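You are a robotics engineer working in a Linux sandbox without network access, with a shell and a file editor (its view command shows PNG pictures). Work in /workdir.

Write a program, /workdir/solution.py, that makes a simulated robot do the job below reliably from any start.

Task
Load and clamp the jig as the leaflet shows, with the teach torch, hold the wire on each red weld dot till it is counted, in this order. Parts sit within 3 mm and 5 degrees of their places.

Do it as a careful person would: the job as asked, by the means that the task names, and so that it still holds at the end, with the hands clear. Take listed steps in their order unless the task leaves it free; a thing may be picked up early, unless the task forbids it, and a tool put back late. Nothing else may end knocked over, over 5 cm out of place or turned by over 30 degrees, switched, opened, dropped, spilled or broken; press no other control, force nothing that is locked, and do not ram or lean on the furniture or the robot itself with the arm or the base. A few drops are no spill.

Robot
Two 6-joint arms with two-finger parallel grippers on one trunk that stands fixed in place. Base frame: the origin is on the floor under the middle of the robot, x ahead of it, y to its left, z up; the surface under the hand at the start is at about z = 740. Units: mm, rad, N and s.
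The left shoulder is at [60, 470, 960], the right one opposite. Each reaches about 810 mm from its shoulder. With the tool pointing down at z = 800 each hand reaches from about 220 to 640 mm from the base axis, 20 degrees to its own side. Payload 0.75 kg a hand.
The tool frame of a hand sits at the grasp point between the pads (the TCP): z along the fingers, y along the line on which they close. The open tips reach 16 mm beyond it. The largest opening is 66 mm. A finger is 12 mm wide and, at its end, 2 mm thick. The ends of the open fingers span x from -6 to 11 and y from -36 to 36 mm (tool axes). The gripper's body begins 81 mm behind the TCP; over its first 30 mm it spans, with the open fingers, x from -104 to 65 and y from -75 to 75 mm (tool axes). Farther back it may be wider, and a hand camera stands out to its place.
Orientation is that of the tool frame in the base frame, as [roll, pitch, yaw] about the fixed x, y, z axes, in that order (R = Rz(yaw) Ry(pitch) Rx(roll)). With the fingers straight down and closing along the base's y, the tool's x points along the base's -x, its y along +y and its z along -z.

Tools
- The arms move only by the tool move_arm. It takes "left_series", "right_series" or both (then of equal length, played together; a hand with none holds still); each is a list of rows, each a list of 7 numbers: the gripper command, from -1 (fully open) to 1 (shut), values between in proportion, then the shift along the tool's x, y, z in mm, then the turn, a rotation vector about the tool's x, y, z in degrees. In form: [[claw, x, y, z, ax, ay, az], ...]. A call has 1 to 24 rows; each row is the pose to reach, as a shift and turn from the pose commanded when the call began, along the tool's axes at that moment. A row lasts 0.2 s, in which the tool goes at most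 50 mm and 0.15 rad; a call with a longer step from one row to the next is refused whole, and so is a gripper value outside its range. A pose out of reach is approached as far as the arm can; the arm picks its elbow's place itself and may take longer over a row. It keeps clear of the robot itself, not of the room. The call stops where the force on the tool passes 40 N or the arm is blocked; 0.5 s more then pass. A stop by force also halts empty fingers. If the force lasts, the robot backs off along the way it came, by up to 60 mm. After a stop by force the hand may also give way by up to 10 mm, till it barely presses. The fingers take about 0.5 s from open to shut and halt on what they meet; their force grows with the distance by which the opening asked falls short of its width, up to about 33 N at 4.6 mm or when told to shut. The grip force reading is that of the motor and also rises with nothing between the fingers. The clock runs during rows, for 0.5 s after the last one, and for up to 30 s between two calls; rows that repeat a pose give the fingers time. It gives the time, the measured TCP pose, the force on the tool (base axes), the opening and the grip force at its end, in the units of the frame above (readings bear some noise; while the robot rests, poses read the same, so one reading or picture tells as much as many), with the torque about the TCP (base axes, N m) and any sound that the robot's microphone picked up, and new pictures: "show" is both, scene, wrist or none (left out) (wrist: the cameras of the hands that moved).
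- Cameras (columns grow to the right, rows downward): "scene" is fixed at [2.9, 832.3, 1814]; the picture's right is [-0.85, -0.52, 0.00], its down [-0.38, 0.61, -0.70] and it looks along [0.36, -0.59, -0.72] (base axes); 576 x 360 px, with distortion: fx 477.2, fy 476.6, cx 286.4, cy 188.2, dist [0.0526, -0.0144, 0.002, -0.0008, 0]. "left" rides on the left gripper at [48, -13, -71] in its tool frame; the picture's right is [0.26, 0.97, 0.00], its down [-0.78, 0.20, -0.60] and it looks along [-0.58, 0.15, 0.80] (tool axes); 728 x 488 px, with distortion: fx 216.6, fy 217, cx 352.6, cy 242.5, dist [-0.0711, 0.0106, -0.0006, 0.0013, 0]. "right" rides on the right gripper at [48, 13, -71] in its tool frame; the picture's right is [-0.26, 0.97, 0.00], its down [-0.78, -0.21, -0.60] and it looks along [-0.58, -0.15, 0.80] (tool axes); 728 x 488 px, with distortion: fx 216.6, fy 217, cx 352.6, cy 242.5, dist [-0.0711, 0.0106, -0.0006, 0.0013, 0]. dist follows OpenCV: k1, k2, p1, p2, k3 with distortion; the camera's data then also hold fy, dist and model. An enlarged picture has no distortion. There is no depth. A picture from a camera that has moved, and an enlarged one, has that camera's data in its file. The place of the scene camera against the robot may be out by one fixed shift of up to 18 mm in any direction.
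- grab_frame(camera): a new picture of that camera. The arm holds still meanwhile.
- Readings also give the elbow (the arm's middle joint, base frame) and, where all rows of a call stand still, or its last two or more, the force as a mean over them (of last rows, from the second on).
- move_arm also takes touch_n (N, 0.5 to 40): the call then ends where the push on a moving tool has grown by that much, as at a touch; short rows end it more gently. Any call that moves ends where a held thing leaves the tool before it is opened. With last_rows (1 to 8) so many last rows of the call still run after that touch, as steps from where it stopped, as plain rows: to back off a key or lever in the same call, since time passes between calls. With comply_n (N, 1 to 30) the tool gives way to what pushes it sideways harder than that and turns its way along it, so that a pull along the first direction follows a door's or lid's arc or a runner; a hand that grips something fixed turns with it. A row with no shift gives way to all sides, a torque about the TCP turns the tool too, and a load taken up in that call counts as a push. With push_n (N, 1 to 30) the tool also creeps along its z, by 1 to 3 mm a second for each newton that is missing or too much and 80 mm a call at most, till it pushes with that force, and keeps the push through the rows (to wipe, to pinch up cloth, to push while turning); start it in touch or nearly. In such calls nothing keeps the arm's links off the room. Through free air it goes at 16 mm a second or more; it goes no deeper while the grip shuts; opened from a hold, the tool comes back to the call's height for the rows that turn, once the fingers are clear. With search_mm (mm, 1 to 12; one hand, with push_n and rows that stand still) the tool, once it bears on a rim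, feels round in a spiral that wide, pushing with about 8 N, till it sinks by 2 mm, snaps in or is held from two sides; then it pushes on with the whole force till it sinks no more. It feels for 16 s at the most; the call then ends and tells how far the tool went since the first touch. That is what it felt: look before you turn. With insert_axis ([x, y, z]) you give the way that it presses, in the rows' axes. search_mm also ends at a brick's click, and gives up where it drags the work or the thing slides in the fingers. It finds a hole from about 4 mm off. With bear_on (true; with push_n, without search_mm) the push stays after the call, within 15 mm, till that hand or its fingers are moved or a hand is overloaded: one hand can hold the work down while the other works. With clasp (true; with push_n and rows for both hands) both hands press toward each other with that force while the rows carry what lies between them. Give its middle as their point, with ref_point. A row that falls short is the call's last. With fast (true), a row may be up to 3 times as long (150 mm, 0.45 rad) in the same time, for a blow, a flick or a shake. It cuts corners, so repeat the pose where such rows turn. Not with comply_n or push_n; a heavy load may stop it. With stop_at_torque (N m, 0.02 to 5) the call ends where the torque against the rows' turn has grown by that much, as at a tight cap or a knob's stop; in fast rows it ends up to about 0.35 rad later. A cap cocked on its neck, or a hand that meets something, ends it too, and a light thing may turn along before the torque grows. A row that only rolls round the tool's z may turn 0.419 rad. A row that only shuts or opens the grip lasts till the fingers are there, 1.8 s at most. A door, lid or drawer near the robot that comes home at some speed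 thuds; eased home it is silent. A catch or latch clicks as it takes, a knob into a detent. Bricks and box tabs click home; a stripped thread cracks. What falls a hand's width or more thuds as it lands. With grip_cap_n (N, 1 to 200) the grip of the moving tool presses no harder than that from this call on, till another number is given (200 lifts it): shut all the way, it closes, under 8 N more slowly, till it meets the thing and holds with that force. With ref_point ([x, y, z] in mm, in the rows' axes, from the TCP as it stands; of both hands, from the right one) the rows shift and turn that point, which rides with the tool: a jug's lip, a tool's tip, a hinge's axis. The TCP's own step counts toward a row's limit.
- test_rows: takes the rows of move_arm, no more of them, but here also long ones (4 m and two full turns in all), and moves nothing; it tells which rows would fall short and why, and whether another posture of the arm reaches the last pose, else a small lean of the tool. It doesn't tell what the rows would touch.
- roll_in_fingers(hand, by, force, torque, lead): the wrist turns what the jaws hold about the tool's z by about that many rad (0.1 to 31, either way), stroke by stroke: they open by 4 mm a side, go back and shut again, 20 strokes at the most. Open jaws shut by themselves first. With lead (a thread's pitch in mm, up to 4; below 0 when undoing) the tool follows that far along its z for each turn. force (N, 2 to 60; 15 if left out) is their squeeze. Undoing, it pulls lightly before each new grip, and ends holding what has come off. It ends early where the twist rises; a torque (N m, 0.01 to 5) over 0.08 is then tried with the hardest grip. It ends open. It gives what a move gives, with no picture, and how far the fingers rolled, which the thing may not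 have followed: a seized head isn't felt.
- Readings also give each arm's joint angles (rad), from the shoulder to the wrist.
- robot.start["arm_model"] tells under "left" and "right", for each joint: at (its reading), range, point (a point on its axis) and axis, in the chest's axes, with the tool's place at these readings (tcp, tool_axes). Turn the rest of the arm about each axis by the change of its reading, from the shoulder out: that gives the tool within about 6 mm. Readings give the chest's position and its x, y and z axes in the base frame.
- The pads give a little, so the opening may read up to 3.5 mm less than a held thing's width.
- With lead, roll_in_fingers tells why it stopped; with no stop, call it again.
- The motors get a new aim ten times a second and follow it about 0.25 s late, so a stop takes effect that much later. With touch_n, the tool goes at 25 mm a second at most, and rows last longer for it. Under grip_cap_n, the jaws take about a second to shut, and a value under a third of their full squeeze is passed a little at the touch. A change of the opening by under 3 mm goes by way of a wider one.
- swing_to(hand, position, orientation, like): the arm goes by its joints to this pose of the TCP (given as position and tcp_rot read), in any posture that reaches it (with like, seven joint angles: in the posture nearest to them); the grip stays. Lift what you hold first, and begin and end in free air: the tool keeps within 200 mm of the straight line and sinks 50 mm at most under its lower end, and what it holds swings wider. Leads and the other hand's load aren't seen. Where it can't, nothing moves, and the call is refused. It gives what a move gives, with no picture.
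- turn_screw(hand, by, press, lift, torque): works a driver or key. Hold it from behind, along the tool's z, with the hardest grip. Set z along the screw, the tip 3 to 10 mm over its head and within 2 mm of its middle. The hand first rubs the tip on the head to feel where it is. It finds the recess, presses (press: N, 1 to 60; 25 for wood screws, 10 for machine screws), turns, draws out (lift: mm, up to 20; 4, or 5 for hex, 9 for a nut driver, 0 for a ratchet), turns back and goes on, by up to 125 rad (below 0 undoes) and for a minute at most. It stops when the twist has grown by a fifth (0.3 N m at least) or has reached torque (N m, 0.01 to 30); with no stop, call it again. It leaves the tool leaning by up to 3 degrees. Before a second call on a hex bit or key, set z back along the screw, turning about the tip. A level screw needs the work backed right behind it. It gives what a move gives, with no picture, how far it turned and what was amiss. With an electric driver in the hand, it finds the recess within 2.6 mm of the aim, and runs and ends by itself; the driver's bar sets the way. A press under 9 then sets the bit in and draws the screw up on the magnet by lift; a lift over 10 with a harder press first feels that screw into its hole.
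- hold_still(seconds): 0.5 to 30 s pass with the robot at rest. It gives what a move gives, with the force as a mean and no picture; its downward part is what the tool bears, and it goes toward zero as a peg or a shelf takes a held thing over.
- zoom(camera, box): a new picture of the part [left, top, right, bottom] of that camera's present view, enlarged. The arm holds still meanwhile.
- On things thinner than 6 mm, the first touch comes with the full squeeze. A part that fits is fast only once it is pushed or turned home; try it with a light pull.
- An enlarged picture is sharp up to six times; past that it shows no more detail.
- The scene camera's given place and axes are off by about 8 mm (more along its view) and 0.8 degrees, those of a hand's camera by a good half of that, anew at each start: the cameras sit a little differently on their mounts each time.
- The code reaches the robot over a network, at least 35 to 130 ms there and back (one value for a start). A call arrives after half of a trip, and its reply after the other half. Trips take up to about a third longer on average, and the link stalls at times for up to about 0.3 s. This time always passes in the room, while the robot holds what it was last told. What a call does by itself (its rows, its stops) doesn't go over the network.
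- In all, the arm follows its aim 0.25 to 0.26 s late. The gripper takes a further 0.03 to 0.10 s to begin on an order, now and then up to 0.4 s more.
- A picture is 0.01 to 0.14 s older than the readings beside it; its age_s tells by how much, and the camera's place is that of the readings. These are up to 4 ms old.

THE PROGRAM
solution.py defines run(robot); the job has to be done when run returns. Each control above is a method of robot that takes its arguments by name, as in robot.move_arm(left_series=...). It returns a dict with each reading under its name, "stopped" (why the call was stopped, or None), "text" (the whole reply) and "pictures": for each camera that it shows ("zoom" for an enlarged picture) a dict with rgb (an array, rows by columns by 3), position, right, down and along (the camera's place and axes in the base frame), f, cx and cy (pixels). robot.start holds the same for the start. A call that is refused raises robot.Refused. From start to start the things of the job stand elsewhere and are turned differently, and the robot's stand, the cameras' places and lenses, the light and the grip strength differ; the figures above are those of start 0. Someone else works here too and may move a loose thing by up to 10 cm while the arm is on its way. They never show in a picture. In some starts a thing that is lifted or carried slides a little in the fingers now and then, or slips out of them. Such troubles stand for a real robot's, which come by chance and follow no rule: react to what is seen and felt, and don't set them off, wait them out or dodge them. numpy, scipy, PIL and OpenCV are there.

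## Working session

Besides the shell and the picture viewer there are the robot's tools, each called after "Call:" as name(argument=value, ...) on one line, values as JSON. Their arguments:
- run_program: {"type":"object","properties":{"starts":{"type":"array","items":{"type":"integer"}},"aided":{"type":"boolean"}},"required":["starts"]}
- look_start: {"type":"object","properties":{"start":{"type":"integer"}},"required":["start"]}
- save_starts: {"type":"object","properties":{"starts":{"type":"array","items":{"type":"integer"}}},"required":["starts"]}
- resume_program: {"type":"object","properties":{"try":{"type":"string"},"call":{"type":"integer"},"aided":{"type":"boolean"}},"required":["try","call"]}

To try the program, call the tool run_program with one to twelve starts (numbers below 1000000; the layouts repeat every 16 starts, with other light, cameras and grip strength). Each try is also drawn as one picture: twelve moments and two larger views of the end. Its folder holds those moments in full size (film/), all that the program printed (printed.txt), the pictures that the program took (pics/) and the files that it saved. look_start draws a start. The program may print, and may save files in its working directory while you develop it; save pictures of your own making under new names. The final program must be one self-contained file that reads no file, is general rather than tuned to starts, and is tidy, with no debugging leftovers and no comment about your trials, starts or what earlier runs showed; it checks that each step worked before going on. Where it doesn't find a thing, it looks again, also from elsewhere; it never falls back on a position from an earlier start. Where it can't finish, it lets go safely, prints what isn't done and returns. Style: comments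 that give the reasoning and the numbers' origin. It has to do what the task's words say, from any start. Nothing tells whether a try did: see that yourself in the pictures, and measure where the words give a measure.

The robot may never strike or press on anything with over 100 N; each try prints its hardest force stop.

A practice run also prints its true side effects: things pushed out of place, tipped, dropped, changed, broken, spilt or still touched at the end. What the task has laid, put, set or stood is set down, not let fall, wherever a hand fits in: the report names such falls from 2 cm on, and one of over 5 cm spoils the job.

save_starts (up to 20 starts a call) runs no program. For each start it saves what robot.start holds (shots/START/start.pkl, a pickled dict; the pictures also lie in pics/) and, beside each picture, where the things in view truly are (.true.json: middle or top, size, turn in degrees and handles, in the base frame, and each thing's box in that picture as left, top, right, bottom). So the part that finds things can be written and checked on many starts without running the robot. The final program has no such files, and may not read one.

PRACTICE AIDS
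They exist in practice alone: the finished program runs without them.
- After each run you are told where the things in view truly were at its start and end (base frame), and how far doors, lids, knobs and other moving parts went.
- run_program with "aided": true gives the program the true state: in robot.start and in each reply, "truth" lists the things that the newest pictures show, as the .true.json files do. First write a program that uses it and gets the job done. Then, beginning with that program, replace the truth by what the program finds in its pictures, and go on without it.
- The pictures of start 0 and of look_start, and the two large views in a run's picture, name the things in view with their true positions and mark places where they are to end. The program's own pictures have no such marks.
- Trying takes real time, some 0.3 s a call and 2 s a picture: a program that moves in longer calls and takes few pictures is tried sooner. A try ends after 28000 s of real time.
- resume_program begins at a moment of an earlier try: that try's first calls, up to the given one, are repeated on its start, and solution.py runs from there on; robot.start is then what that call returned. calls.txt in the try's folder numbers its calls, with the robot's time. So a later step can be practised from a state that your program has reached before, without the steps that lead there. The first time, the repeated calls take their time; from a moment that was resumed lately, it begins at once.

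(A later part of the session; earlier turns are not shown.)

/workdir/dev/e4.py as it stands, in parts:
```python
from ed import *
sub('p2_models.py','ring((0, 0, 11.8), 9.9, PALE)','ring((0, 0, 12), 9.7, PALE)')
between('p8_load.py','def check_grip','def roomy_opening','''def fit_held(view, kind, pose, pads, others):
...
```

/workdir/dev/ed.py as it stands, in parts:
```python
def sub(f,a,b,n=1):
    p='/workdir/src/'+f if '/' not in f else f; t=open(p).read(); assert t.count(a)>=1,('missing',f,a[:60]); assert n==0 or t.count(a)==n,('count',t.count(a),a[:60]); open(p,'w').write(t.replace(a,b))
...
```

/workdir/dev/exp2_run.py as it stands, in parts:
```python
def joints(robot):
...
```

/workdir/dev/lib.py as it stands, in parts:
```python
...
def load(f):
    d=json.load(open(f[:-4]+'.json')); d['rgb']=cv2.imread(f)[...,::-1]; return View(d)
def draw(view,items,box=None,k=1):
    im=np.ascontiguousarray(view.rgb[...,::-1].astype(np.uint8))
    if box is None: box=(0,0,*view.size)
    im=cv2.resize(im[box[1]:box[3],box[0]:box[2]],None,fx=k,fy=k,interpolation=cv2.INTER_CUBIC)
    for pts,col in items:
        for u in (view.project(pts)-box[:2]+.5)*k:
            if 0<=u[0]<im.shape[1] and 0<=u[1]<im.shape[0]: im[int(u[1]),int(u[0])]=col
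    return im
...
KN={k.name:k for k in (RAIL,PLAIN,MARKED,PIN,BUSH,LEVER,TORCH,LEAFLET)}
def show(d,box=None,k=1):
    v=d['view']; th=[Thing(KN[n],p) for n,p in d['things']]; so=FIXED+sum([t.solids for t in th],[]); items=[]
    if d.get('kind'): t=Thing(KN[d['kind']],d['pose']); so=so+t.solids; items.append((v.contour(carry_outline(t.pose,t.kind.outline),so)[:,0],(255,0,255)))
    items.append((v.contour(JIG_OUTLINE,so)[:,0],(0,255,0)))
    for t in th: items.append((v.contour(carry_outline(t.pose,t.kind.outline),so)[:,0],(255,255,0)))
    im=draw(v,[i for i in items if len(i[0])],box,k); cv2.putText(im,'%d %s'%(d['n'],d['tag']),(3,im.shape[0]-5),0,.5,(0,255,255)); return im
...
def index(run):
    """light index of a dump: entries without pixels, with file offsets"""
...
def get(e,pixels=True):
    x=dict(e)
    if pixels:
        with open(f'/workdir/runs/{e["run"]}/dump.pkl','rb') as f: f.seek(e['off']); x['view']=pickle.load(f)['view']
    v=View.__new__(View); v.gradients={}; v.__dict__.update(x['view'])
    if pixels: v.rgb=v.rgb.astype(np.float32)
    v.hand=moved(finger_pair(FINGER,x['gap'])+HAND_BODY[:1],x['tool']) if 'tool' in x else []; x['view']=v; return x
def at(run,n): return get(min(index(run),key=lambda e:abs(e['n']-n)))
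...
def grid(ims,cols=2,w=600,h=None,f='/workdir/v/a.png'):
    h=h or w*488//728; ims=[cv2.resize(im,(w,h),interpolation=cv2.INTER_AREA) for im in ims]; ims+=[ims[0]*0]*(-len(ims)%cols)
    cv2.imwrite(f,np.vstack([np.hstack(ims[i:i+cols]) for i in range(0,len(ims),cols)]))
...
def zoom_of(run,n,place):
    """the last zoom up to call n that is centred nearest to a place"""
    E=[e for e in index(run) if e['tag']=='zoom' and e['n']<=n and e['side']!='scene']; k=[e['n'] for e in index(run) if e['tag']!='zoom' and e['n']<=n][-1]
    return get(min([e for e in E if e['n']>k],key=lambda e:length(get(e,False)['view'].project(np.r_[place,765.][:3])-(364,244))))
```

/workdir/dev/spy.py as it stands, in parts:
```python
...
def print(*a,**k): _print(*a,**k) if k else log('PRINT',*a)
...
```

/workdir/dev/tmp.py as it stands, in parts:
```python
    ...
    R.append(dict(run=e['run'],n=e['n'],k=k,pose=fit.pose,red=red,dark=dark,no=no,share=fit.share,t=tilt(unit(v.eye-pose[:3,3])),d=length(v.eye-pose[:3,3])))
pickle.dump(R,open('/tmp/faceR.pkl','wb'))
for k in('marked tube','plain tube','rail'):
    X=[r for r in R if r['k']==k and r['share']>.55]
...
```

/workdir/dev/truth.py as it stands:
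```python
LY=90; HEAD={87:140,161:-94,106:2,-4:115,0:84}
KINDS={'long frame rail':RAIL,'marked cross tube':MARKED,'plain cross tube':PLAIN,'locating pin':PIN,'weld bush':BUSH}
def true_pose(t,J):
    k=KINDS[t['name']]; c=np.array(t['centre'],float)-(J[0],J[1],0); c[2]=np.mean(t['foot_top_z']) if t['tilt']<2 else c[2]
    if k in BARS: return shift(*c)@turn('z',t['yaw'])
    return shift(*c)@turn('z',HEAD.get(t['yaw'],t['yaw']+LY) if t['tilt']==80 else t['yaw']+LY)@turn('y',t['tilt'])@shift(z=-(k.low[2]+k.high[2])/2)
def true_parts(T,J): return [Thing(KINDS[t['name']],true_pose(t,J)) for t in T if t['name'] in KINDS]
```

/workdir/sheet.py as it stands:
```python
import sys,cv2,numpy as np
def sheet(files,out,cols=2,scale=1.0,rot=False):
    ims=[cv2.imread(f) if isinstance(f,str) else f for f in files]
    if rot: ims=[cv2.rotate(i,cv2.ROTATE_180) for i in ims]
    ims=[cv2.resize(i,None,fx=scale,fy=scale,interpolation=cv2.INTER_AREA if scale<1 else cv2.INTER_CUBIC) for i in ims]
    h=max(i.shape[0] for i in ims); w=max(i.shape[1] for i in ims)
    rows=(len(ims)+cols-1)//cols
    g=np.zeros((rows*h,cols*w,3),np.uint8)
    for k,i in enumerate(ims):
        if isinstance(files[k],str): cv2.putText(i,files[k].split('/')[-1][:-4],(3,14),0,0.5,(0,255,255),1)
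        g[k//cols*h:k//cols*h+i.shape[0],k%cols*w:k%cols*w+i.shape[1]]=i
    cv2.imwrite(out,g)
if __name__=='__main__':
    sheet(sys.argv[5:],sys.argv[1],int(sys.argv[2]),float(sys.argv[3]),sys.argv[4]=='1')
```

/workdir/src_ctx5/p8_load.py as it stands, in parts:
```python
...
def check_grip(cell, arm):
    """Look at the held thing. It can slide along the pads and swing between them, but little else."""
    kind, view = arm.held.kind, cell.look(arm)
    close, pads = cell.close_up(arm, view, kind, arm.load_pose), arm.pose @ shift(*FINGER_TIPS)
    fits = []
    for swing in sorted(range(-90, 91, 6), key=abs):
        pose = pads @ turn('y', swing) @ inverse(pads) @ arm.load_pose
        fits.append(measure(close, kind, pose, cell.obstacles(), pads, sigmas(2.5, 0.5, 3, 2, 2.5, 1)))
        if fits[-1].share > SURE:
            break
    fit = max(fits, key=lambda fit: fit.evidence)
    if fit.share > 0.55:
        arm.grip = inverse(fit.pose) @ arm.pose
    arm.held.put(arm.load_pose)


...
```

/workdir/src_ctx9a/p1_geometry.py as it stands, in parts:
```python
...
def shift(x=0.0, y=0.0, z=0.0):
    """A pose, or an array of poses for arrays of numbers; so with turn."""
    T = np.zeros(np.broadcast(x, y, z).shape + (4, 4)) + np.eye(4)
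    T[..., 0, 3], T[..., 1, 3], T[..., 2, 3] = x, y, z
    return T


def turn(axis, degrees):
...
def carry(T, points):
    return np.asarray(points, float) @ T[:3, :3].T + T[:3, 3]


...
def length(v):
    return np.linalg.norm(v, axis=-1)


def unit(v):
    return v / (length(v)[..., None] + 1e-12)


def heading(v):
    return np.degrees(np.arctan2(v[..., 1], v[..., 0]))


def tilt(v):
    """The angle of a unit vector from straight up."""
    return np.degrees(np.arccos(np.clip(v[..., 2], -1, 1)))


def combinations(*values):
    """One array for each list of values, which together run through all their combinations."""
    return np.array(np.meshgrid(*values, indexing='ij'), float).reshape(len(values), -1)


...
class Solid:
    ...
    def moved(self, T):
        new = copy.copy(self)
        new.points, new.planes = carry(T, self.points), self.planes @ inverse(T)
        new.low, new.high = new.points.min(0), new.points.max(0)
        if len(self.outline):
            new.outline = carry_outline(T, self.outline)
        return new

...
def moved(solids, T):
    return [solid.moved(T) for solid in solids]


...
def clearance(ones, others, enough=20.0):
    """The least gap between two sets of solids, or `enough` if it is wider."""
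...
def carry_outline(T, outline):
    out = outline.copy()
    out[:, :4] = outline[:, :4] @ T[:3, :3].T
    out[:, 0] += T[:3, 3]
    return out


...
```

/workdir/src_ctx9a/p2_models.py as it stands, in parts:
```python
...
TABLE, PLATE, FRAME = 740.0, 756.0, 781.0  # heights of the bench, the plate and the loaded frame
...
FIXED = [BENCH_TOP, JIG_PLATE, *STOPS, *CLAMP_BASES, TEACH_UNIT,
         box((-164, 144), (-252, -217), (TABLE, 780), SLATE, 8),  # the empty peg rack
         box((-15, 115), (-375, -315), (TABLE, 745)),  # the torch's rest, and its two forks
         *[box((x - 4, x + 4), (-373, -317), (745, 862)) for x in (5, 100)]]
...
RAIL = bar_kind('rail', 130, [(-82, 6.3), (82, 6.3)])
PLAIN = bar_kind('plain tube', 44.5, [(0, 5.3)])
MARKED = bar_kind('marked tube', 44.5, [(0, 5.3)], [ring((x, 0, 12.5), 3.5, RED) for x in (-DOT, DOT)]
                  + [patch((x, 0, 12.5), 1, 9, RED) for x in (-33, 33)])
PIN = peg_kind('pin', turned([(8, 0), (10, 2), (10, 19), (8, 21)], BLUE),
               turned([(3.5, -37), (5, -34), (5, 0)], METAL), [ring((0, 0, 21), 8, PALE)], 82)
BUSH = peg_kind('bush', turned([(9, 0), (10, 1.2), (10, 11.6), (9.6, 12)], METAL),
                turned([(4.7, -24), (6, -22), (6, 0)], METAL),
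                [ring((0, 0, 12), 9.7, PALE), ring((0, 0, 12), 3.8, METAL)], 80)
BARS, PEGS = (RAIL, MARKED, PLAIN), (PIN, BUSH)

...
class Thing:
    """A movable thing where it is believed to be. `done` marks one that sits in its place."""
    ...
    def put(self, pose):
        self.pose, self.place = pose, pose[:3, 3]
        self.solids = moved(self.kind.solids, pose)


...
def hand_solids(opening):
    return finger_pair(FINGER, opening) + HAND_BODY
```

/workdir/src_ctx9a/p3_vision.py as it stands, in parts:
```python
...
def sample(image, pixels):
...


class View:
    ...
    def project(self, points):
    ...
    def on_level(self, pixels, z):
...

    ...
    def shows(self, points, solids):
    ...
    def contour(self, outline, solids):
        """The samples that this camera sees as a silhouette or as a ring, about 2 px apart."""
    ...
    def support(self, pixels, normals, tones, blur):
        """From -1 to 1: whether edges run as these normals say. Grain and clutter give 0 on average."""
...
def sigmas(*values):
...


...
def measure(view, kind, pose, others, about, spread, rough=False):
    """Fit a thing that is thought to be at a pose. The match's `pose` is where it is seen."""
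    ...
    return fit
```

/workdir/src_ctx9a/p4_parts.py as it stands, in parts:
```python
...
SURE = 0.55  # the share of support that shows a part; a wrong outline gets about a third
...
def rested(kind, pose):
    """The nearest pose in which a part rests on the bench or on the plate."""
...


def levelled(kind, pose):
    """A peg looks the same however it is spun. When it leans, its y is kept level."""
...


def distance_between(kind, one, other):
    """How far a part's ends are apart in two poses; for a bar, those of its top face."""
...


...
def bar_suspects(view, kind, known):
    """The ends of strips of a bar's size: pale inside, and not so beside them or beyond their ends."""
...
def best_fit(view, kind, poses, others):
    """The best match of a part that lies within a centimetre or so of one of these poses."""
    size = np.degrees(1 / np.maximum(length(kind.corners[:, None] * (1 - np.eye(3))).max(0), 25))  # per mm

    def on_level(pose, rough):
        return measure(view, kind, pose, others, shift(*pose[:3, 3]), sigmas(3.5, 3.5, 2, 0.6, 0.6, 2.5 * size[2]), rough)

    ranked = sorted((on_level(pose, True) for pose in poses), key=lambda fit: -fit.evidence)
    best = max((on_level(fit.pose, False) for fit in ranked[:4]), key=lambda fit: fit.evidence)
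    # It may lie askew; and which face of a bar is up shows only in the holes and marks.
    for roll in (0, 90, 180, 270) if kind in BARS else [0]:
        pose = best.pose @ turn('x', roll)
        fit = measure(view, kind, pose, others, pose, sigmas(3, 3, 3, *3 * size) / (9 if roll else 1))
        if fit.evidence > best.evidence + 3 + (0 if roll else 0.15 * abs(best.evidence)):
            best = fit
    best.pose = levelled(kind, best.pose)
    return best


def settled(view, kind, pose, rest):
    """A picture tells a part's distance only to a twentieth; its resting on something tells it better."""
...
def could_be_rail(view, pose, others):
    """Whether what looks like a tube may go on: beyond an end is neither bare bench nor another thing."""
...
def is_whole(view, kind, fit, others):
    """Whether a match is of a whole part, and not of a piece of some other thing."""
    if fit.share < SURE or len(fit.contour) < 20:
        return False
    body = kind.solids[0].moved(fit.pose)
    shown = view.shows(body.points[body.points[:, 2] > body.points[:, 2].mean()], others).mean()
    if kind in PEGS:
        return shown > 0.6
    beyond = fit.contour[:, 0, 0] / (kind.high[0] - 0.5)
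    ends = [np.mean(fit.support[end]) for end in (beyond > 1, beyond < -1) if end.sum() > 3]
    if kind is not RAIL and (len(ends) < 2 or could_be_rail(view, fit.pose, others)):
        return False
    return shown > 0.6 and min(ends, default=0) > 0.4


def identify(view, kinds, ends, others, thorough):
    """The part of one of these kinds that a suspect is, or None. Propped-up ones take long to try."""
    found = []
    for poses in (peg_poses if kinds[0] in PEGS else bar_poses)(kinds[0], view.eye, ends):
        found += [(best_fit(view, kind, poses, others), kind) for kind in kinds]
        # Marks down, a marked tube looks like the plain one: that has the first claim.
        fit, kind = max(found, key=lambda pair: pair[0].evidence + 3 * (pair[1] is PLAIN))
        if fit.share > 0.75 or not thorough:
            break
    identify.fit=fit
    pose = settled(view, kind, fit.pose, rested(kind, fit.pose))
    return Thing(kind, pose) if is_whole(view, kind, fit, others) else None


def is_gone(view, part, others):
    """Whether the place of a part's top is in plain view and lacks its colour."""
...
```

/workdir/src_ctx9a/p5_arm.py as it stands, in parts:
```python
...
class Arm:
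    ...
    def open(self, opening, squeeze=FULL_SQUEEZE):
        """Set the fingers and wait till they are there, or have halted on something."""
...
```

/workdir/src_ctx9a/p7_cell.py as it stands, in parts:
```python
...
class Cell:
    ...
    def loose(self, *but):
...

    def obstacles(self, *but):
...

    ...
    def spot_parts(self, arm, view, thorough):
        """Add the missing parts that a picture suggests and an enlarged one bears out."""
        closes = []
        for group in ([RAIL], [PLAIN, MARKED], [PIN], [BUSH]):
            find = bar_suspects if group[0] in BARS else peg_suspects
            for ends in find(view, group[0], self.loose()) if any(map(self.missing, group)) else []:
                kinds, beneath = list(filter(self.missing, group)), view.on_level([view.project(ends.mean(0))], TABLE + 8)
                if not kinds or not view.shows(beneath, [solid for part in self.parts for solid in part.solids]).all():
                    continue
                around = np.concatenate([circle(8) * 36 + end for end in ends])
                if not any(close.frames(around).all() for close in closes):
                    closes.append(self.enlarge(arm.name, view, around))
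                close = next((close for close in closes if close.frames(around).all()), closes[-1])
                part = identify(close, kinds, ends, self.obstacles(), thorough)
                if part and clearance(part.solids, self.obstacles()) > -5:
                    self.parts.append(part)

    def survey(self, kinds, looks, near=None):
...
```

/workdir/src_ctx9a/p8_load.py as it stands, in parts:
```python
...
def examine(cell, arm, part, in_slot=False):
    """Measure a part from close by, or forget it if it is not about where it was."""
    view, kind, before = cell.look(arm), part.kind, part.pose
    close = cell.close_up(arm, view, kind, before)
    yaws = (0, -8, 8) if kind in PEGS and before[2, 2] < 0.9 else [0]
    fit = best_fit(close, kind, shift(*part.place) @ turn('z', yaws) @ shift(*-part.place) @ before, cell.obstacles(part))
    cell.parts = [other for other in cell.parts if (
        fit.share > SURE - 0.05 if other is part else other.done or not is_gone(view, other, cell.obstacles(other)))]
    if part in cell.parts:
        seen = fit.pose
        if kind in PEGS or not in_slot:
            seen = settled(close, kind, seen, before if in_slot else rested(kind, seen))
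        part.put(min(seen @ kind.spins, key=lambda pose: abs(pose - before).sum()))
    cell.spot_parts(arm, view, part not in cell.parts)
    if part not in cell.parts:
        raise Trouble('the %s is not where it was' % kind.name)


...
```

```bash
cd /workdir/dev && cat > tmp2.py <<'EOF'
from b_face import *
R=pickle.load(open('/tmp/faceR.pkl','rb'))
X=[r for r in R if r['share']>.55 and r['k']=='marked tube' and np.nanmin(r['red']+[1])<.25]
Y=[r for r in R if r['share']>.55 and np.nanmax(r['dark']+[0])>.7]
print(len(X),len(Y))
ims=[]
for r in X[::2][:8]+Y[::2][:12]:
    v=at(r['run'],r['n'])['view']; k=KN[r['k']]; pts=v.contour(carry_outline(r['pose'],k.outline),moved(k.solids,r['pose']))[:,0]
    im=draw(v,[(pts,(255,0,255))]); cv2.putText(im,'%s:%d %s %s t%.0f'%(r['run'][9:],r['n'],np.round(r['red'],1),np.round(r['dark'],1),r['t']),(3,30),0,1,(0,255,255),2); ims.append(im)
grid(ims,5,300)
EOF
python tmp2.py
```

```text
15 23
```

View /workdir/v/a.png

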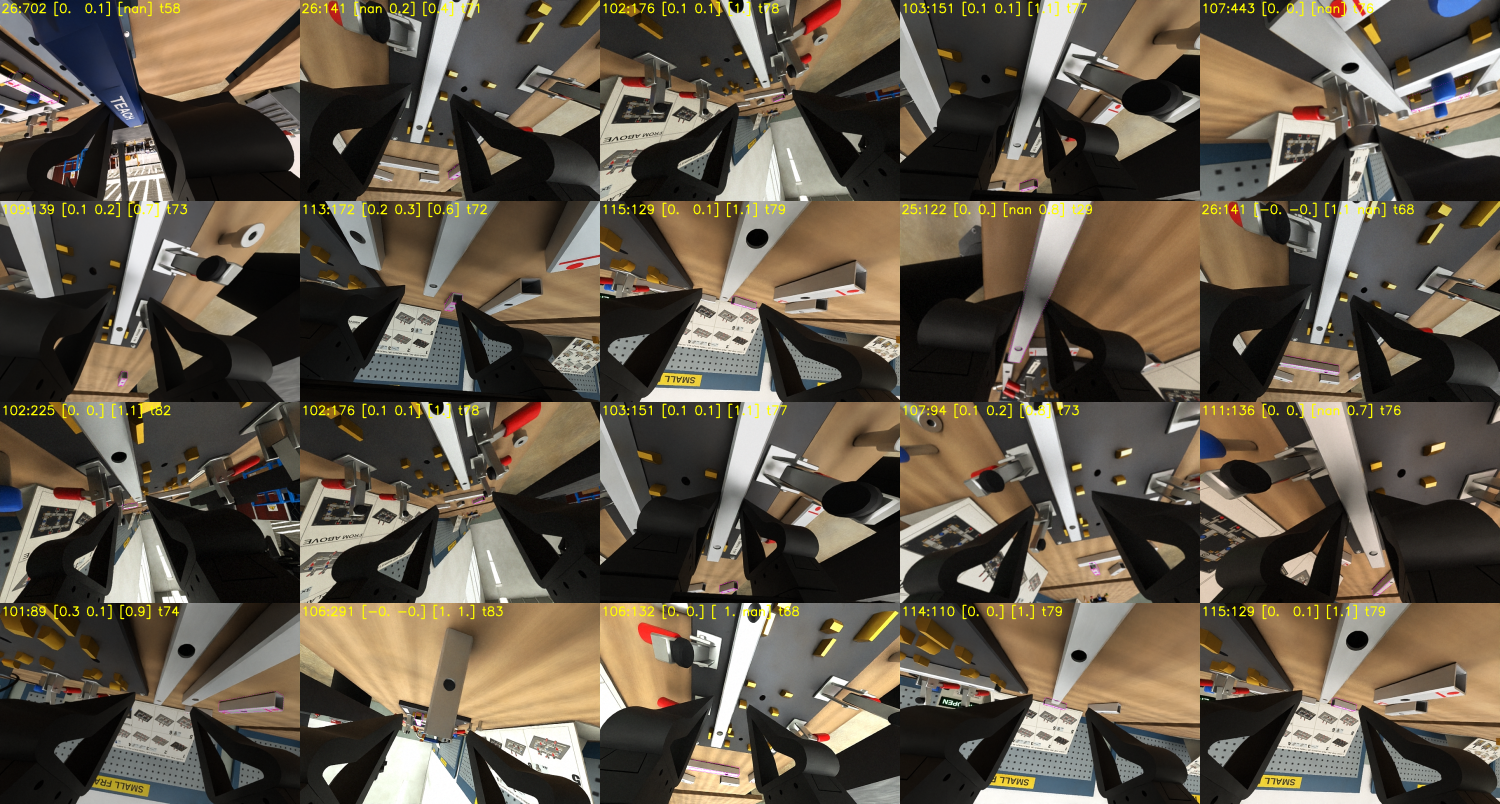

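```bash
cd /workdir/dev && cat > tmp2.py <<'EOF'
from lib import *
r='017_start115'
ims=[show(at(r,n)) for n in (78,96,101)]
E=[e for e in index(r) if e['side']=='scene']; ims.append(show(get(E[0])))
grid(ims,2,728)
d=at(r,78); print([(n,p[:3,3].round(),heading(p[:3,0]).round()) for n,p in d['things'] if n in('leaflet','rail','marked tube')]); print([(t['name'],np.array(t['centre'])-d['J']*(1,1,0),t['yaw']) for t in at(r,96)['truth'] if 'leaf' in t['name'] or 'card' in t['name']])
J=pickle.load(open(f'/workdir/runs/{r}/joints.pkl','rb'))
for nm,n,aim0,q0,aims,q,held,F,pose in J:
    if n in(81,82,85):
        H=moved(hand_solids(40),pose)
        print(n,[(nm_,[round(clearance([h],Thing(KN[nm_],p).solids,60)) for h in H]) for nm_,p in d['things'] if clearance(H,Thing(KN[nm_],p).solids,60)<40])
EOF
python tmp2.py; ls ../runs/017_start115/film | head -20
```

```text
[('rail', array([ -2., 259., 752.]), np.float64(1.0)), ('marked tube', array([-30., 360., 752.]), np.float64(172.0)), ('marked tube', array([157., 338., 752.]), np.float64(75.0)), ('rail', array([168., 119., 752.]), np.float64(86.0)), ('leaflet', array([232., 256., 740.]), np.float64(1.0))]
[]
81 [('rail', [22, 55, 18, 60, 60, 19]), ('marked tube', [47, 60, 53, 60, 60, 21]), ('rail', [3, 14, 44, 60, 60, 25])]
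82 [('rail', [19, 56, 17, 34, 60, 20]), ('marked tube', [49, 60, 52, 56, 60, 21]), ('rail', [-4, 19, 40, 60, 60, 17])]
85 [('rail', [18, 56, 15, 34, 60, 21]), ('marked tube', [46, 60, 51, 56, 60, 20]), ('rail', [-4, 19, 40, 60, 60, 21])]
00_0s.png
01_45s.png
02_80s.png
03_136s.png
04_221s.png
05_317s.png
06_490s.png
07_641s.png
08_792s.png
09_978s.png
10_1145s.png
11_1387s.png
```

View /workdir/v/a.png

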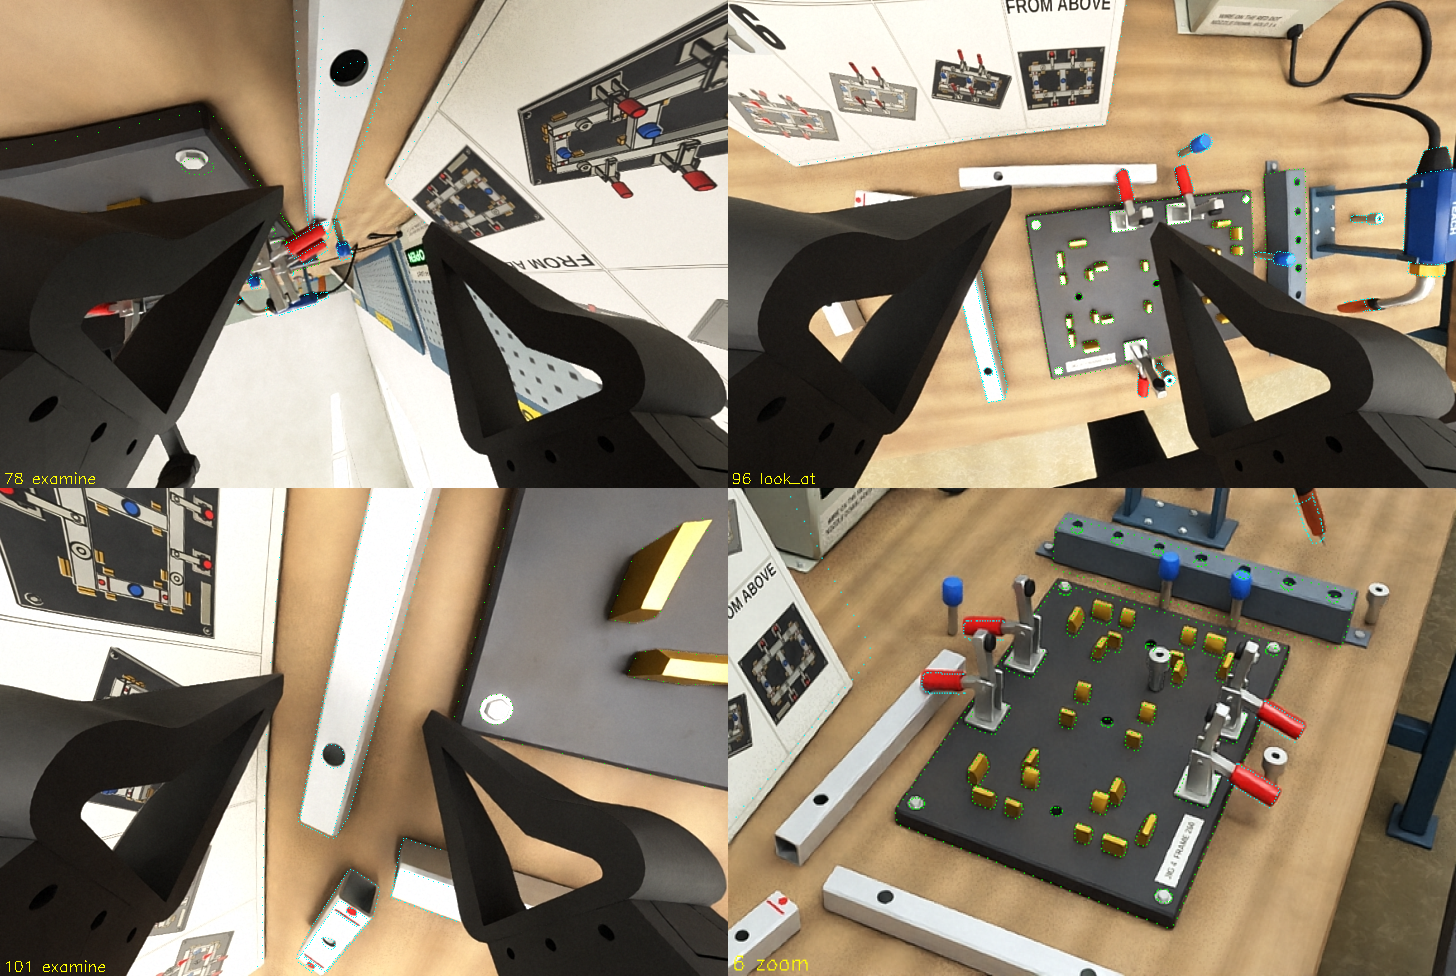

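```bash
cd /workdir && dev/lg 017_start113 | cut -c1-190 | sed -n 1,75p
```

```text
18 spot left c(0.76 19.9) zooms 7 pl[-78 204]T[0 -.6 0] 0/0 pi[168 -91]T[-.7 -.1 0] 0/0 pi[-161 -281]T[-.1 .4 0] 0/0 bu[-53 -55]T[-.4 -.1 0] 0/0 bu[44 -27]T[-1.2 .7 0] 0/0 bu[1 44]T[-1.2 .2 
24 spot right c(0.78 16.8) zooms 1 bu[-6 -422]T[.1 2.8 0] 0/0
35 spot left c(0.85 6.0) zooms 4 ra[-47 269]T[0 -2.8 0] 0/0 ma[72 358]T[-1.1 -.7 0] 0/0
41 spot right c(0.73 2.4) zooms 1 pi[78 -437]T[.5 2.2 0] 0/0
56 spot left c(0.75 2.6) zooms 1 ra[52 458]T[-1.3 -2.8 0] 0/0
61 spot right c(0.77 1.2) zooms 1
61 MOVE bush [44 -27 780] tilt 0 r+10 -> [-165 -90 764] cost 7
64 exam c(0.78 0.4) 0.88 mv 1.6 T[.3 0 0] 0/0
79 grip c(0.77 1.1) 0.69/2 mv 1.5 [-165.9 -89.3 779.4] T[.1 .7 -.6] 0/0
83 MOVE bush [1 44 766] tilt 80 r-80 -> [-165 90 750] cost 9
87 exam c(0.75 0.4) 0.50 mv 0.0 T[-1.2 .2 -.3] 80/80
87 PRINT Trying again: the bush is not where it was.
90 spot right c(0.83 0.9) zooms 1
93 spot right c(0.83 0.3) zooms 1 bu[1 44]T[-.3 .1 -.3] 80/80
93 MOVE bush [1 44 766] tilt 80 r-80 -> [-165 90 750] cost 9
97 spot right c(0.77 0.4) zooms 1
97 exam c(0.77 0.4) 0.48 mv 0.0 T[-.3 .1 -.3] 80/80
97 PRINT Trying again: the bush is not where it was.
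100 spot right c(0.83 0.4) zooms 1
103 spot right c(0.84 0.2) zooms 1 bu[1 44]T[-.4 0 -.3] 80/80
103 MOVE bush [1 44 766] tilt 80 r-80 -> [-165 90 750] cost 9
107 spot right c(0.76 0.4) zooms 1
107 exam c(0.76 0.4) 0.43 mv 0.0 T[-.4 0 -.3] 80/80
107 PRINT Trying again: the bush is not where it was.
110 spot right c(0.83 0.3) zooms 1
113 spot right c(0.84 0.1) zooms 1 bu[1 44]T[-.4 -.2 -.3] 80/80
113 MOVE bush [1 44 766] tilt 80 r-80 -> [-165 90 750] cost 9
117 spot right c(0.77 0.2) zooms 1
117 exam c(0.77 0.2) 0.35 mv 0.0 T[-.4 -.2 -.3] 80/80
117 PRINT Trying again: the bush is not where it was.
120 spot right c(0.83 0.4) zooms 1
123 spot right c(0.85 0.2) zooms 1 bu[1 44]T[-.5 -.1 -.3] 80/80
123 MOVE bush [1 44 766] tilt 80 r-80 -> [-165 90 750] cost 9
126 exam c(0.77 0.2) 0.51 mv 1.6 T[-1.3 .6 -.3] 80/80
139 grip c(0.75 0.6) 0.51/110 mv 1.2 [-165.6 89.2 764.3] T[2.5 .2 -.8] 80/83
143 MOVE bush [-53 -55 780] tilt 0 r-0 -> [-165 -135 764] cost 7
146 exam c(0.81 0.4) 0.83 mv 0.3 T[-.1 -.1 0] 0/0
159 grip c(0.73 0.9) 0.71/2 mv 1.4 [-164.7 -134.5 778] T[.2 .5 -1] 0/0
163 MOVE rail [-47 269 752] tilt 0 l+10@0 -> [-165 276 752] cost 17
168 exam c(0.84 3.0) 0.87 mv 14.0 T[54.8 .1 0] 90/0
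168 MOVE rail [-53 282 752] tilt 90 l-90@0 -> [-165 255 870] cost 18
172 exam c(0.65 5.8) 0.72 mv 2.9 T[57 1.8 0] 90/0
186 grip c(0.72 1.5) 0.72/110 mv 11.0 [-165.4 252.6 873.9] T[.6 -.4 -66.1] 90/0
189 grip c(0.78 0.2) 0.82/110 mv 1.5 [-165 254.2 887.6] T[1 -1.8 -66.4] 89/0
193 MOVE rail [-165 255 870] tilt 90 r-48@-45 -> [58 0 768] cost 8
200 spot right c(0.67 0.4) zooms 1
200 exam c(0.67 0.4) 0.51 mv 1.0 T[.1 -0.9 0] 90/0
213 grip c(0.60 0.5) 0.67/110 mv 10.3 [57.8 -2.7 792.5] T[-.2 -3.7 .5] 3/0
216 grip c(0.61 0.2) 0.63/110 mv 0.5 [59.9 .7 797.1] T[-.1 -2.3 .1] 1/0
220 grip c(0.53 0.2) 0.73/2 mv 0.8 [59.1 -1.4 777.6] T[.1 -3.4 .6] 0/0
221 PUT FAILED
221 MOVE rail [59 -1 778] tilt 0 r-51@-40 -> [58 0 768] cost 6
225 grip c(0.58 0.3) 0.64/110 mv 0.9 [57.2 .7 797.5] T[.2 -3.3 .5] 1/0
231 grip c(0.52 0.1) 0.71/110 mv 4.9 [57.1 .1 774.6] T[.1 -2.9 .6] 2/0
232 PUT FAILED
232 MOVE rail [57 0 775] tilt 2 r-49@-41 -> [58 0 768] cost 6
236 grip c(0.61 0.3) 0.67/110 mv 1.2 [57.3 .1 798.3] T[.3 -1.9 .3] 0/0
243 grip c(0.56 0.1) 0.65/110 mv 0.4 [60.2 .8 779.4] T[.2 -2.1 .4] 1/0
244 PUT FAILED
244 MOVE rail [60 1 779] tilt 1 r-49@-42 -> [-165 276 752] cost 9
248 grip c(- 0.0) 0.64/110 mv 0.4 [-163.1 278.7 776.7] T[-.1 -3.3 -.3] 1/0
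257 reach 9 [1.7 6.2] [50 48 88 82 32 -117]
257 PRINT Trying again: the right hand does not get to where it is sent.
266 spot left c(0.85 1.7) zooms 3
271 spot right c(0.77 0.3) zooms 1 ra[-172 285]T[-2 3.9 -19.5] 90/0
271 MOVE rail [-172 285 752] tilt 90 r-90@0 -> [-180 255 870] cost 17
275 exam c(- 0.0) 0.94 mv 34.5 T[.8 11.5 .1] 99/0
275 MOVE rail [-169 292 772] tilt 99 l-90@0 -> [-165 276 870] cost 17
281 exam c(0.59 0.8) 0.94 mv 11.9 T[.9 1.2 1.3] 97/0
281 MOVE rail [-169 282 773] tilt 97 l-90@0 -> [-165 276 870] cost 16
284 exam c(0.50 0.4) 0.92 mv 1.9 T[.6 -.6 .9] 97/0
298 grip c(- 0.0) 0.78/110 mv 38.9 [-176.6 275.2 872] T[-2.6 -.8 -8] 92/0
301 grip c(0.76 0.2) 0.79/2 mv 2.7 [-166.4 275.1 882.5] T[-.4 -.9 -8.5] 89/0
305 MOVE rail [-165 276 870] tilt 90 r-48@-45 -> [58 0 768] cost 8
312 spot right c(0.66 0.3) zooms 1
```

```bash
cd /workdir/dev && cat > tmp2.py <<'EOF'
from lib import *
r='017_start113'
ims=[]
for n in (87,96,116,126):
    d=zoom_of(r,n,(1,44)); v=d['view']; th=[Thing(KN[k],p) for k,p in d['things']]; b=[t for t in th if t.kind is BUSH and t.pose[2,2]<.9]
    if not b: print(n,'none'); continue
    b=b[0]; oth=FIXED+[s for t in th if t is not b for s in t.solids]
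    f=best_fit(v,BUSH,shift(*b.place)@turn('z',(0,-8,8))@shift(*-b.place)@b.pose,oth); print(n,d['n'],f.share,distance_between(BUSH,settled(v,BUSH,f.pose,rested(BUSH,f.pose)),b.pose))
    pts=carry(f.pose,f.contour[:,0]); ims.append(draw(v,[(pts[f.support>.3],(0,255,0)),(pts[f.support<=.3],(0,0,255))]))
grid(ims[:3],3,500)
for e in index(r):
    if e['n']<62 and e['tag']!='zoom':
        d=get(e); v=d['view']; known=[s for k,p in d['things'] for s in Thing(KN[k],p).solids]
        print(e['n'],v.shows(np.array([[-137,346,765.]]),known),round(tilt(unit(v.eye-(-137,346,765)))),[x.mean(0)[:2].round() for x in bar_suspects(v,PLAIN,known)])
EOF
python tmp2.py
```

```text
87 87 0.4988801351976285 1.2590821067764337
96 96 0.4794827173296497 1.557733842454611
116 116 0.35077910702977094 2.402370897994697
126 126 0.5142505675295953 1.5802693178015097
11 [False] 44 [array([-78., 204.])]
23 [False] 54 []
26 [False] 68 []
31 [False] 26 [array([ 36., 274.]), array([-130.,  270.]), array([-24., 426.]), array([-70., 272.]), array([ 22., 446.]), array([-26., 272.])]
40 [False] 64 []
43 [False] 60 []
45 [False] 52 []
47 [False] 55 []
49 [False] 74 []
51 [False] 71 []
55 [ True] 10 [array([120., 486.]), array([ 32., 450.]), array([-24., 426.]), array([ 70., 466.])]
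60 [ True] 27 [array([-140.,  342.])]
```

View /workdir/v/a.png

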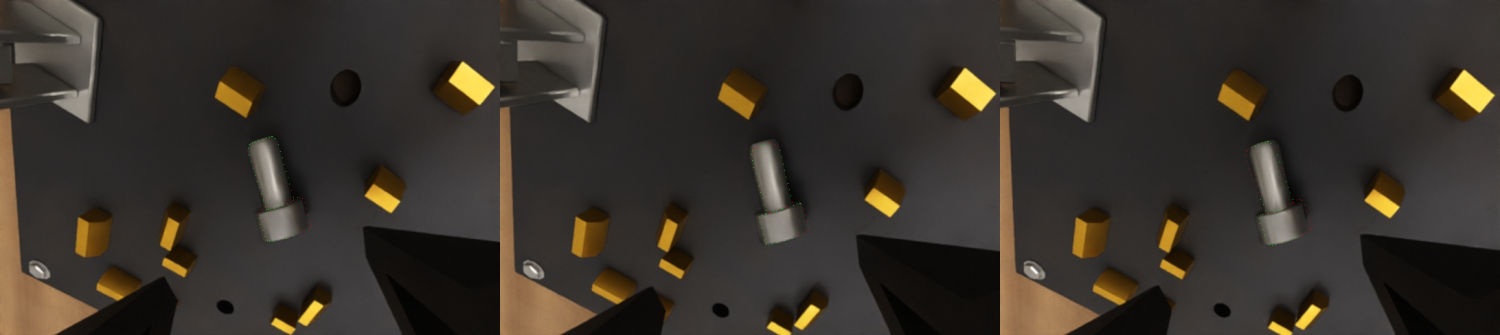

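```bash
cd /workdir/dev && cat > tmp2.py <<'EOF'
from lib import *
r='017_start113'
ims=[show(at(r,n)) for n in (31,55,60)]
d=at(r,60); v=d['view']; known=[s for k,p in d['things'] for s in Thing(KN[k],p).solids]; ends=bar_suspects(v,PLAIN,known)[0]
z=at(r,61)['view']; p=identify(z,[MARKED],ends,FIXED+known,False); f=identify.fit; print(p,f.share,f.pose[:3,3],tilt(f.pose[:3,2]),could_be_rail(z,f.pose,FIXED+known))
beyond = f.contour[:, 0, 0] / (MARKED.high[0] - 0.5); print([(np.mean(f.support[e]),e.sum()) for e in (beyond > 1, beyond < -1)])
pts=carry(f.pose,f.contour[:,0]); ims.append(draw(z,[(pts[f.support>.3],(0,255,0)),(pts[f.support<=.3],(0,0,255))]))
grid(ims,2,600)
EOF
python tmp2.py
```

```text
None 0.9451562098157119 [-137.16  345.35  752.6 ] 0.5313930928465924 True
[(np.float32(0.8196593), np.int64(22)), (np.float32(0.87105775), np.int64(26))]
```

View /workdir/v/a.png

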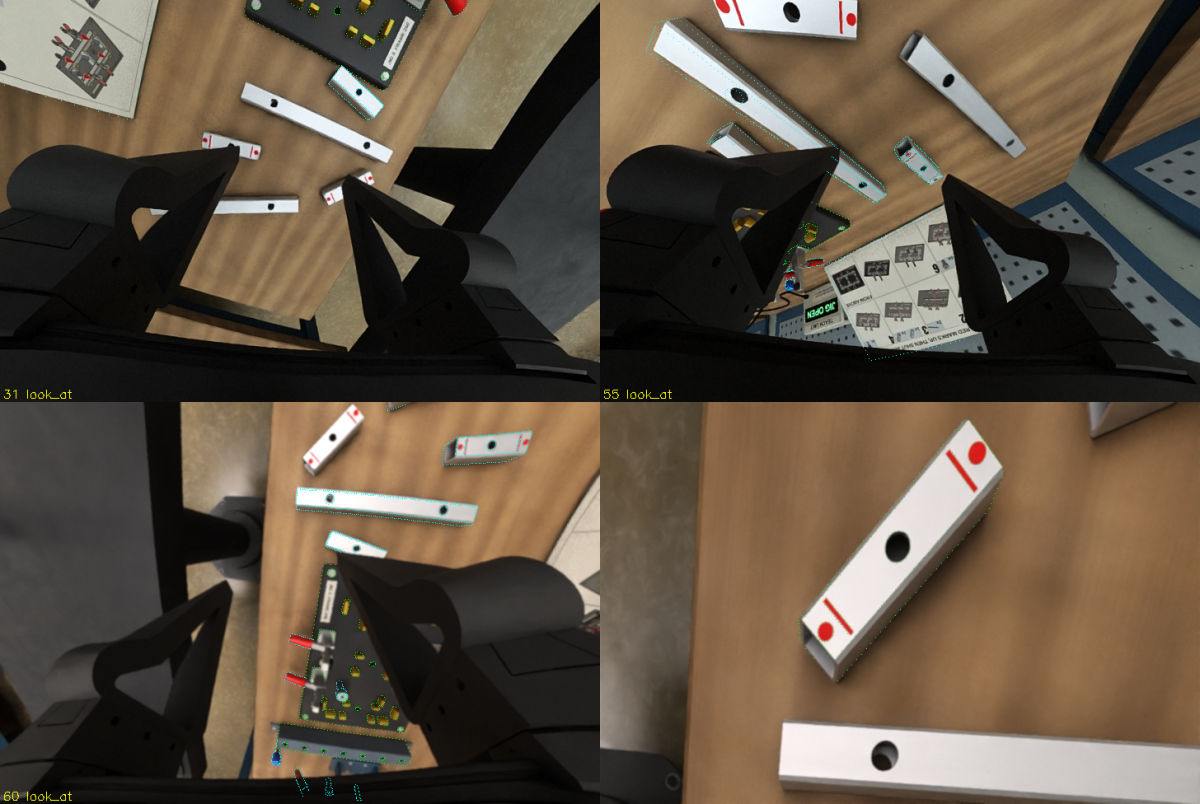

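```bash
cd /workdir/dev && cat ed.py && cat > e1.py <<'EOF'
from ed import *
sub('p2_models','BARS, PEGS = (RAIL, MARKED, PLAIN), (PIN, BUSH)','TUBES = (PLAIN, MARKED)\nBARS, PEGS = (RAIL, *TUBES), (PIN, BUSH)')
sub('p4_parts','''    # It may lie askew; and which face of a bar is up shows only in the holes and marks.
    for roll in (0, 90, 180, 270) if kind in BARS else [0]:
        pose = best.pose @ turn('x', roll)
        fit = measure(view, kind, pose, others, pose, sigmas(3, 3, 3, *3 * size) / (9 if roll else 1))
        if fit.evidence > best.evidence + 3 + (0 if roll else 0.15 * abs(best.evidence)):
            best = fit
    best.pose = levelled(kind, best.pose)
    return best
''','''    askew = measure(view, kind, best.pose, others, best.pose, sigmas(3, 3, 3, *3 * size))
    if askew.evidence > best.evidence + 3 + 0.15 * abs(best.evidence):
        best = askew
    best.pose = levelled(kind, best.pose)
    return best


def face_signs(view, kind, pose, others):
    """Whether a bar's face z has red marks, and whether it has holes: 1, -1, or 0 if that does not show.

    A mark has four times as much red as green; a hole is a fifth as bright as the face, if that is lit.
    """
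    def strips(middles, half):
        for middle in middles:
            points = carry(pose, combinations(middle + np.arange(-half, half + 1), range(-2, 3), [12.5]).T)
            shown = view.shows(points, others) & (unit(view.eye - points) @ pose[:3, 2] > 0.4)
            if shown.mean() > 0.8:
                yield sample(view.rgb, view.project(points[shown])).T

    marks = [np.mean(red > 2 * green + 10) for red, green, _ in strips((-36.5, 36.5), 7)]
    holes = [np.mean(blue < 0.6 * np.percentile(blue, 80)) for _, _, blue in strips((-82, 82) if kind is RAIL else [0], 14)]
    return [np.sign(max(shares, default=0.15) - 0.15) for shares in (marks, holes if pose[2, 2] > 0.6 else [])]


def told_apart(view, kinds, pose, others):
    """The kind of a part and its pose: which tube it is and how a bar is rolled shows only on its faces.

    Where they leave a doubt, the earlier of these kinds has the claim, and so has the pose as it is.
    """
    if kinds[0] in PEGS:
        return kinds[0], pose
    rolled = pose @ turn('x', [0, 90, 180, 270])
    marks, holes = np.array([face_signs(view, kinds[0], face, others) for face in rolled]).T
    kind, k = max(itertools.product([*kinds, *TUBES] if kinds[0] in TUBES else kinds, range(4)),
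                  key=lambda way: holes @ np.roll((1, -1, 1, -1), way[1]) + 3 * marks[way[1]] * (way[0] is MARKED))
    return kind, rolled[k]
''')
sub('p4_parts','''    if kind is not RAIL and (len(ends) < 2 or could_be_rail(view, fit.pose, others)):
        return False
''','''    unmarked = kind in TUBES and face_signs(view, kind, fit.pose, others)[0] < 1
    if unmarked and (len(ends) < 2 or could_be_rail(view, fit.pose, others)):
        return False
''')
sub('p4_parts','''    found = []
    for poses in (peg_poses if kinds[0] in PEGS else bar_poses)(kinds[0], view.eye, ends):
        found += [(best_fit(view, kind, poses, others), kind) for kind in kinds]
        # Marks down, a marked tube looks like the plain one: that has the first claim.
        fit, kind = max(found, key=lambda pair: pair[0].evidence + 3 * (pair[1] is PLAIN))
        if fit.share > 0.75 or not thorough:
            break
    identify.fit=fit
''','''    fits = []
    for poses in (peg_poses if kinds[0] in PEGS else bar_poses)(kinds[0], view.eye, ends):
        fits += [best_fit(view, kind, poses, others) for kind in kinds]
        fit = max(fits, key=lambda fit: fit.evidence)
        if fit.share > 0.75 or not thorough:
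            break
    kind, pose = told_apart(view, kinds, fit.pose, others)
    if kind in BARS:
        fit = best_fit(view, kind, [pose], others)
''')
sub('p7_cell','''        closes = []
        for group in ([RAIL], [PLAIN, MARKED], [PIN], [BUSH]):
            find = bar_suspects if group[0] in BARS else peg_suspects
            for ends in find(view, group[0], self.loose()) if any(map(self.missing, group)) else []:
                kinds, beneath = list(filter(self.missing, group)), view.on_level([view.project(ends.mean(0))], TABLE + 8)
                if not kinds or not view.shows(beneath, [solid for part in self.parts for solid in part.solids]).all():
                    continue
''','''        closes = []
        for group in ([RAIL], TUBES, [PIN], [BUSH]):
            find = bar_suspects if group[0] in BARS else peg_suspects
            # The end of a half-hidden bar can pass for a bush, so bushes give way to bars.
            doubted = [part for part in self.parts if part.kind is BUSH and not part.done and group[0] in BARS]
            for ends in find(view, group[0], self.loose(*doubted)) if any(map(self.missing, group)) else []:
                kinds, beneath = list(filter(self.missing, group)), view.on_level([view.project(ends.mean(0))], TABLE + 8)
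                known = [solid for part in self.parts if part not in doubted for solid in part.solids]
                if not kinds or not view.shows(beneath, known).all():
                    continue
''')
sub('p7_cell','''                part = identify(close, kinds, ends, self.obstacles(), thorough)
                if part and clearance(part.solids, self.obstacles()) > -5:
                    self.parts.append(part)
''','''                found = identify(close, kinds, ends, self.obstacles(*doubted), thorough)
                if found and clearance(found.solids, self.obstacles(*doubted)) > -5:
                    self.parts = [found] + [part for part in self.parts
                                            if part not in doubted or clearance(part.solids, found.solids) > -3]
''')
sub('p8_load','''    fit = best_fit(close, kind, shift(*part.place) @ turn('z', yaws) @ shift(*-part.place) @ before, cell.obstacles(part))
    cell.parts = [other for other in cell.parts if (
        fit.share > SURE - 0.05 if other is part else other.done or not is_gone(view, other, cell.obstacles(other)))]
    if part in cell.parts:
        seen = fit.pose
        if kind in PEGS or not in_slot:
            seen = settled(close, kind, seen, before if in_slot else rested(kind, seen))
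        part.put(min(seen @ kind.spins, key=lambda pose: abs(pose - before).sum()))
    cell.spot_parts(arm, view, part not in cell.parts)
    if part not in cell.parts:
''','''    others = cell.obstacles(part)
    fit = best_fit(close, kind, shift(*part.place) @ turn('z', yaws) @ shift(*-part.place) @ before, others)
    seen_kind, seen = told_apart(close, [kind], fit.pose, others)
    if kind in PEGS or not in_slot:
        seen = settled(close, kind, seen, before if in_slot else rested(kind, seen))
    # A weak match will do where it only bears out what another picture has shown.
    agrees = not in_slot and distance_between(kind, seen, before) < 3
    there = seen_kind is kind and fit.share > (0.3 if agrees else SURE - 0.05)
    cell.parts = [other for other in cell.parts if (
        there if other is part else other.done or not is_gone(view, other, cell.obstacles(other)))]
    if there:
        part.put(min(seen @ kind.spins, key=lambda pose: abs(pose - before).sum()))
    cell.spot_parts(arm, view, not there)
    if not there:
''')
EOF
python e1.py && grep -n "BARS" ../src/*.py | grep -v "in BARS" 
```

```text
def sub(f,a,b,n=1):
    p='/workdir/src/'+f if '/' not in f else f; t=open(p).read(); assert t.count(a)>=1,('missing',f,a[:60]); assert n==0 or t.count(a)==n,('count',t.count(a),a[:60]); open(p,'w').write(t.replace(a,b))
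def between(f,a,b,new):
    p='/workdir/src/'+f if '/' not in f else f; t=open(p).read(); i=t.index(a); j=t.index(b,i) if b else len(t); open(p,'w').write(t[:i]+new+t[j:])Traceback (most recent call last):
  File "/workdir/dev/e1.py", line 2, in <module>
    sub('p2_models','BARS, PEGS = (RAIL, MARKED, PLAIN), (PIN, BUSH)','TUBES = (PLAIN, MARKED)\nBARS, PEGS = (RAIL, *TUBES), (PIN, BUSH)')
    ~~~^^^^^^^^^^^^^^^^^^^^^^^^^^^^^^^^^^^^^^^^^^^^^^^^^^^^^^^^^^^^^^^^^^^^^^^^^^^^^^^^^^^^^^^^^^^^^^^^^^^^^^^^^^^^^^^^^^^^^^^^^^^^^^^^^^^
  File "/workdir/dev/ed.py", line 2, in sub
    p='/workdir/src/'+f if '/' not in f else f; t=open(p).read(); assert t.count(a)>=1,('missing',f,a[:60]); assert n==0 or t.count(a)==n,('count',t.count(a),a[:60]); open(p,'w').write(t.replace(a,b))
                                                  ~~~~^^^
FileNotFoundError: [Errno 2] No such file or directory: '/workdir/src/p2_models'
```

```bash
cd /workdir/dev && sed -i "s#p='/workdir/src/'+f if#p='/workdir/src/'+f+'.py'*(f[-3:]!='.py') if#" ed.py && python e1.py && cat > tmp.py <<'EOF'
from b_face import *
C=pickle.load(open('/tmp/faces.pkl','rb')); rng=np.random.default_rng(0); R=[]
for e,k,pose,th in C[int(sys.argv[1])::2]:
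    v=get(e,False)['view']; kind=KN[k]
    if tilt(unit(v.eye-pose[:3,3]))>62 or pose[2,3]>760 or length(v.eye-pose[:3,3])<130: continue
    v=get(e)['view']; oth=FIXED+[x for n,p in th for x in Thing(KN[n],p).solids]
    a=carry(pose,[kind.high*(x,0,1) for x in(-1,1)]); a=a+rng.normal(0,2,3)+rng.normal(0,1.5,a.shape)
    p=identify(v,list(TUBES) if kind in TUBES else [kind],a,oth,False)
    R.append((k,'none' if not p else 'kind' if p.kind is not kind else 'ok' if distance_between(kind,p.pose,pose)<7 else 'pose'))
    if R[-1][1] in('kind','pose'): print(e['run'],e['n'],R[-1],p.place,pose[:3,3],tilt(p.pose[:3,2]))
print(collections.Counter(R))
EOF
export OMP_NUM_THREADS=1 OPENBLAS_NUM_THREADS=1; time (python tmp.py 0 & python tmp.py 1; wait)
```

```text
016_start115 10 ('rail', 'pose') [ -0.49 258.1  754.05] [ -2.  260.  752.5] 9.847933015864376
Counter({('marked tube', 'ok'): 53, ('rail', 'ok'): 47, ('plain tube', 'ok'): 19, ('plain tube', 'none'): 10, ('marked tube', 'none'): 6, ('rail', 'none'): 4, ('rail', 'pose'): 1})
016_start113 339 ('marked tube', 'kind') [-126.83  401.68  752.5 ] [-137.   346.   752.5] 90.0
016_start113 271 ('marked tube', 'kind') [-126.1   402.04  752.5 ] [-137.   346.   752.5] 0.0
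Counter({('marked tube', 'ok'): 64, ('rail', 'ok'): 47, ('plain tube', 'ok'): 27, ('plain tube', 'none'): 10, ('rail', 'none'): 6, ('marked tube', 'kind'): 2, ('marked tube', 'none'): 2})
real	1m27.231s
user	2m39.222s
sys	0m3.124s
```

```bash
cd /workdir/dev && cat > tmp2.py <<'EOF'
from lib import *
r='016_start113'
ims=[show(at(r,n)) for n in (271,339)]+[show(at('016_start115',10))]
grid(ims,3,500)
print([(t['name'],(np.array(t['centre'])-at(r,271)['J']*(1,1,0))) for t in at(r,271)['truth'] if 'tube' in t['name'] or 'rail' in t['name']], at(r,271)['J'])
EOF
python tmp2.py
```

```text
[('long frame rail', array([ 53., 461., 752.])), ('long frame rail', array([-47., 272., 752.])), ('marked cross tube', array([-137.,  346.,  752.])), ('plain cross tube', array([-78., 205., 752.])), ('marked cross tube', array([ 73., 359., 752.]))] [ 530. -190.  770.]
```

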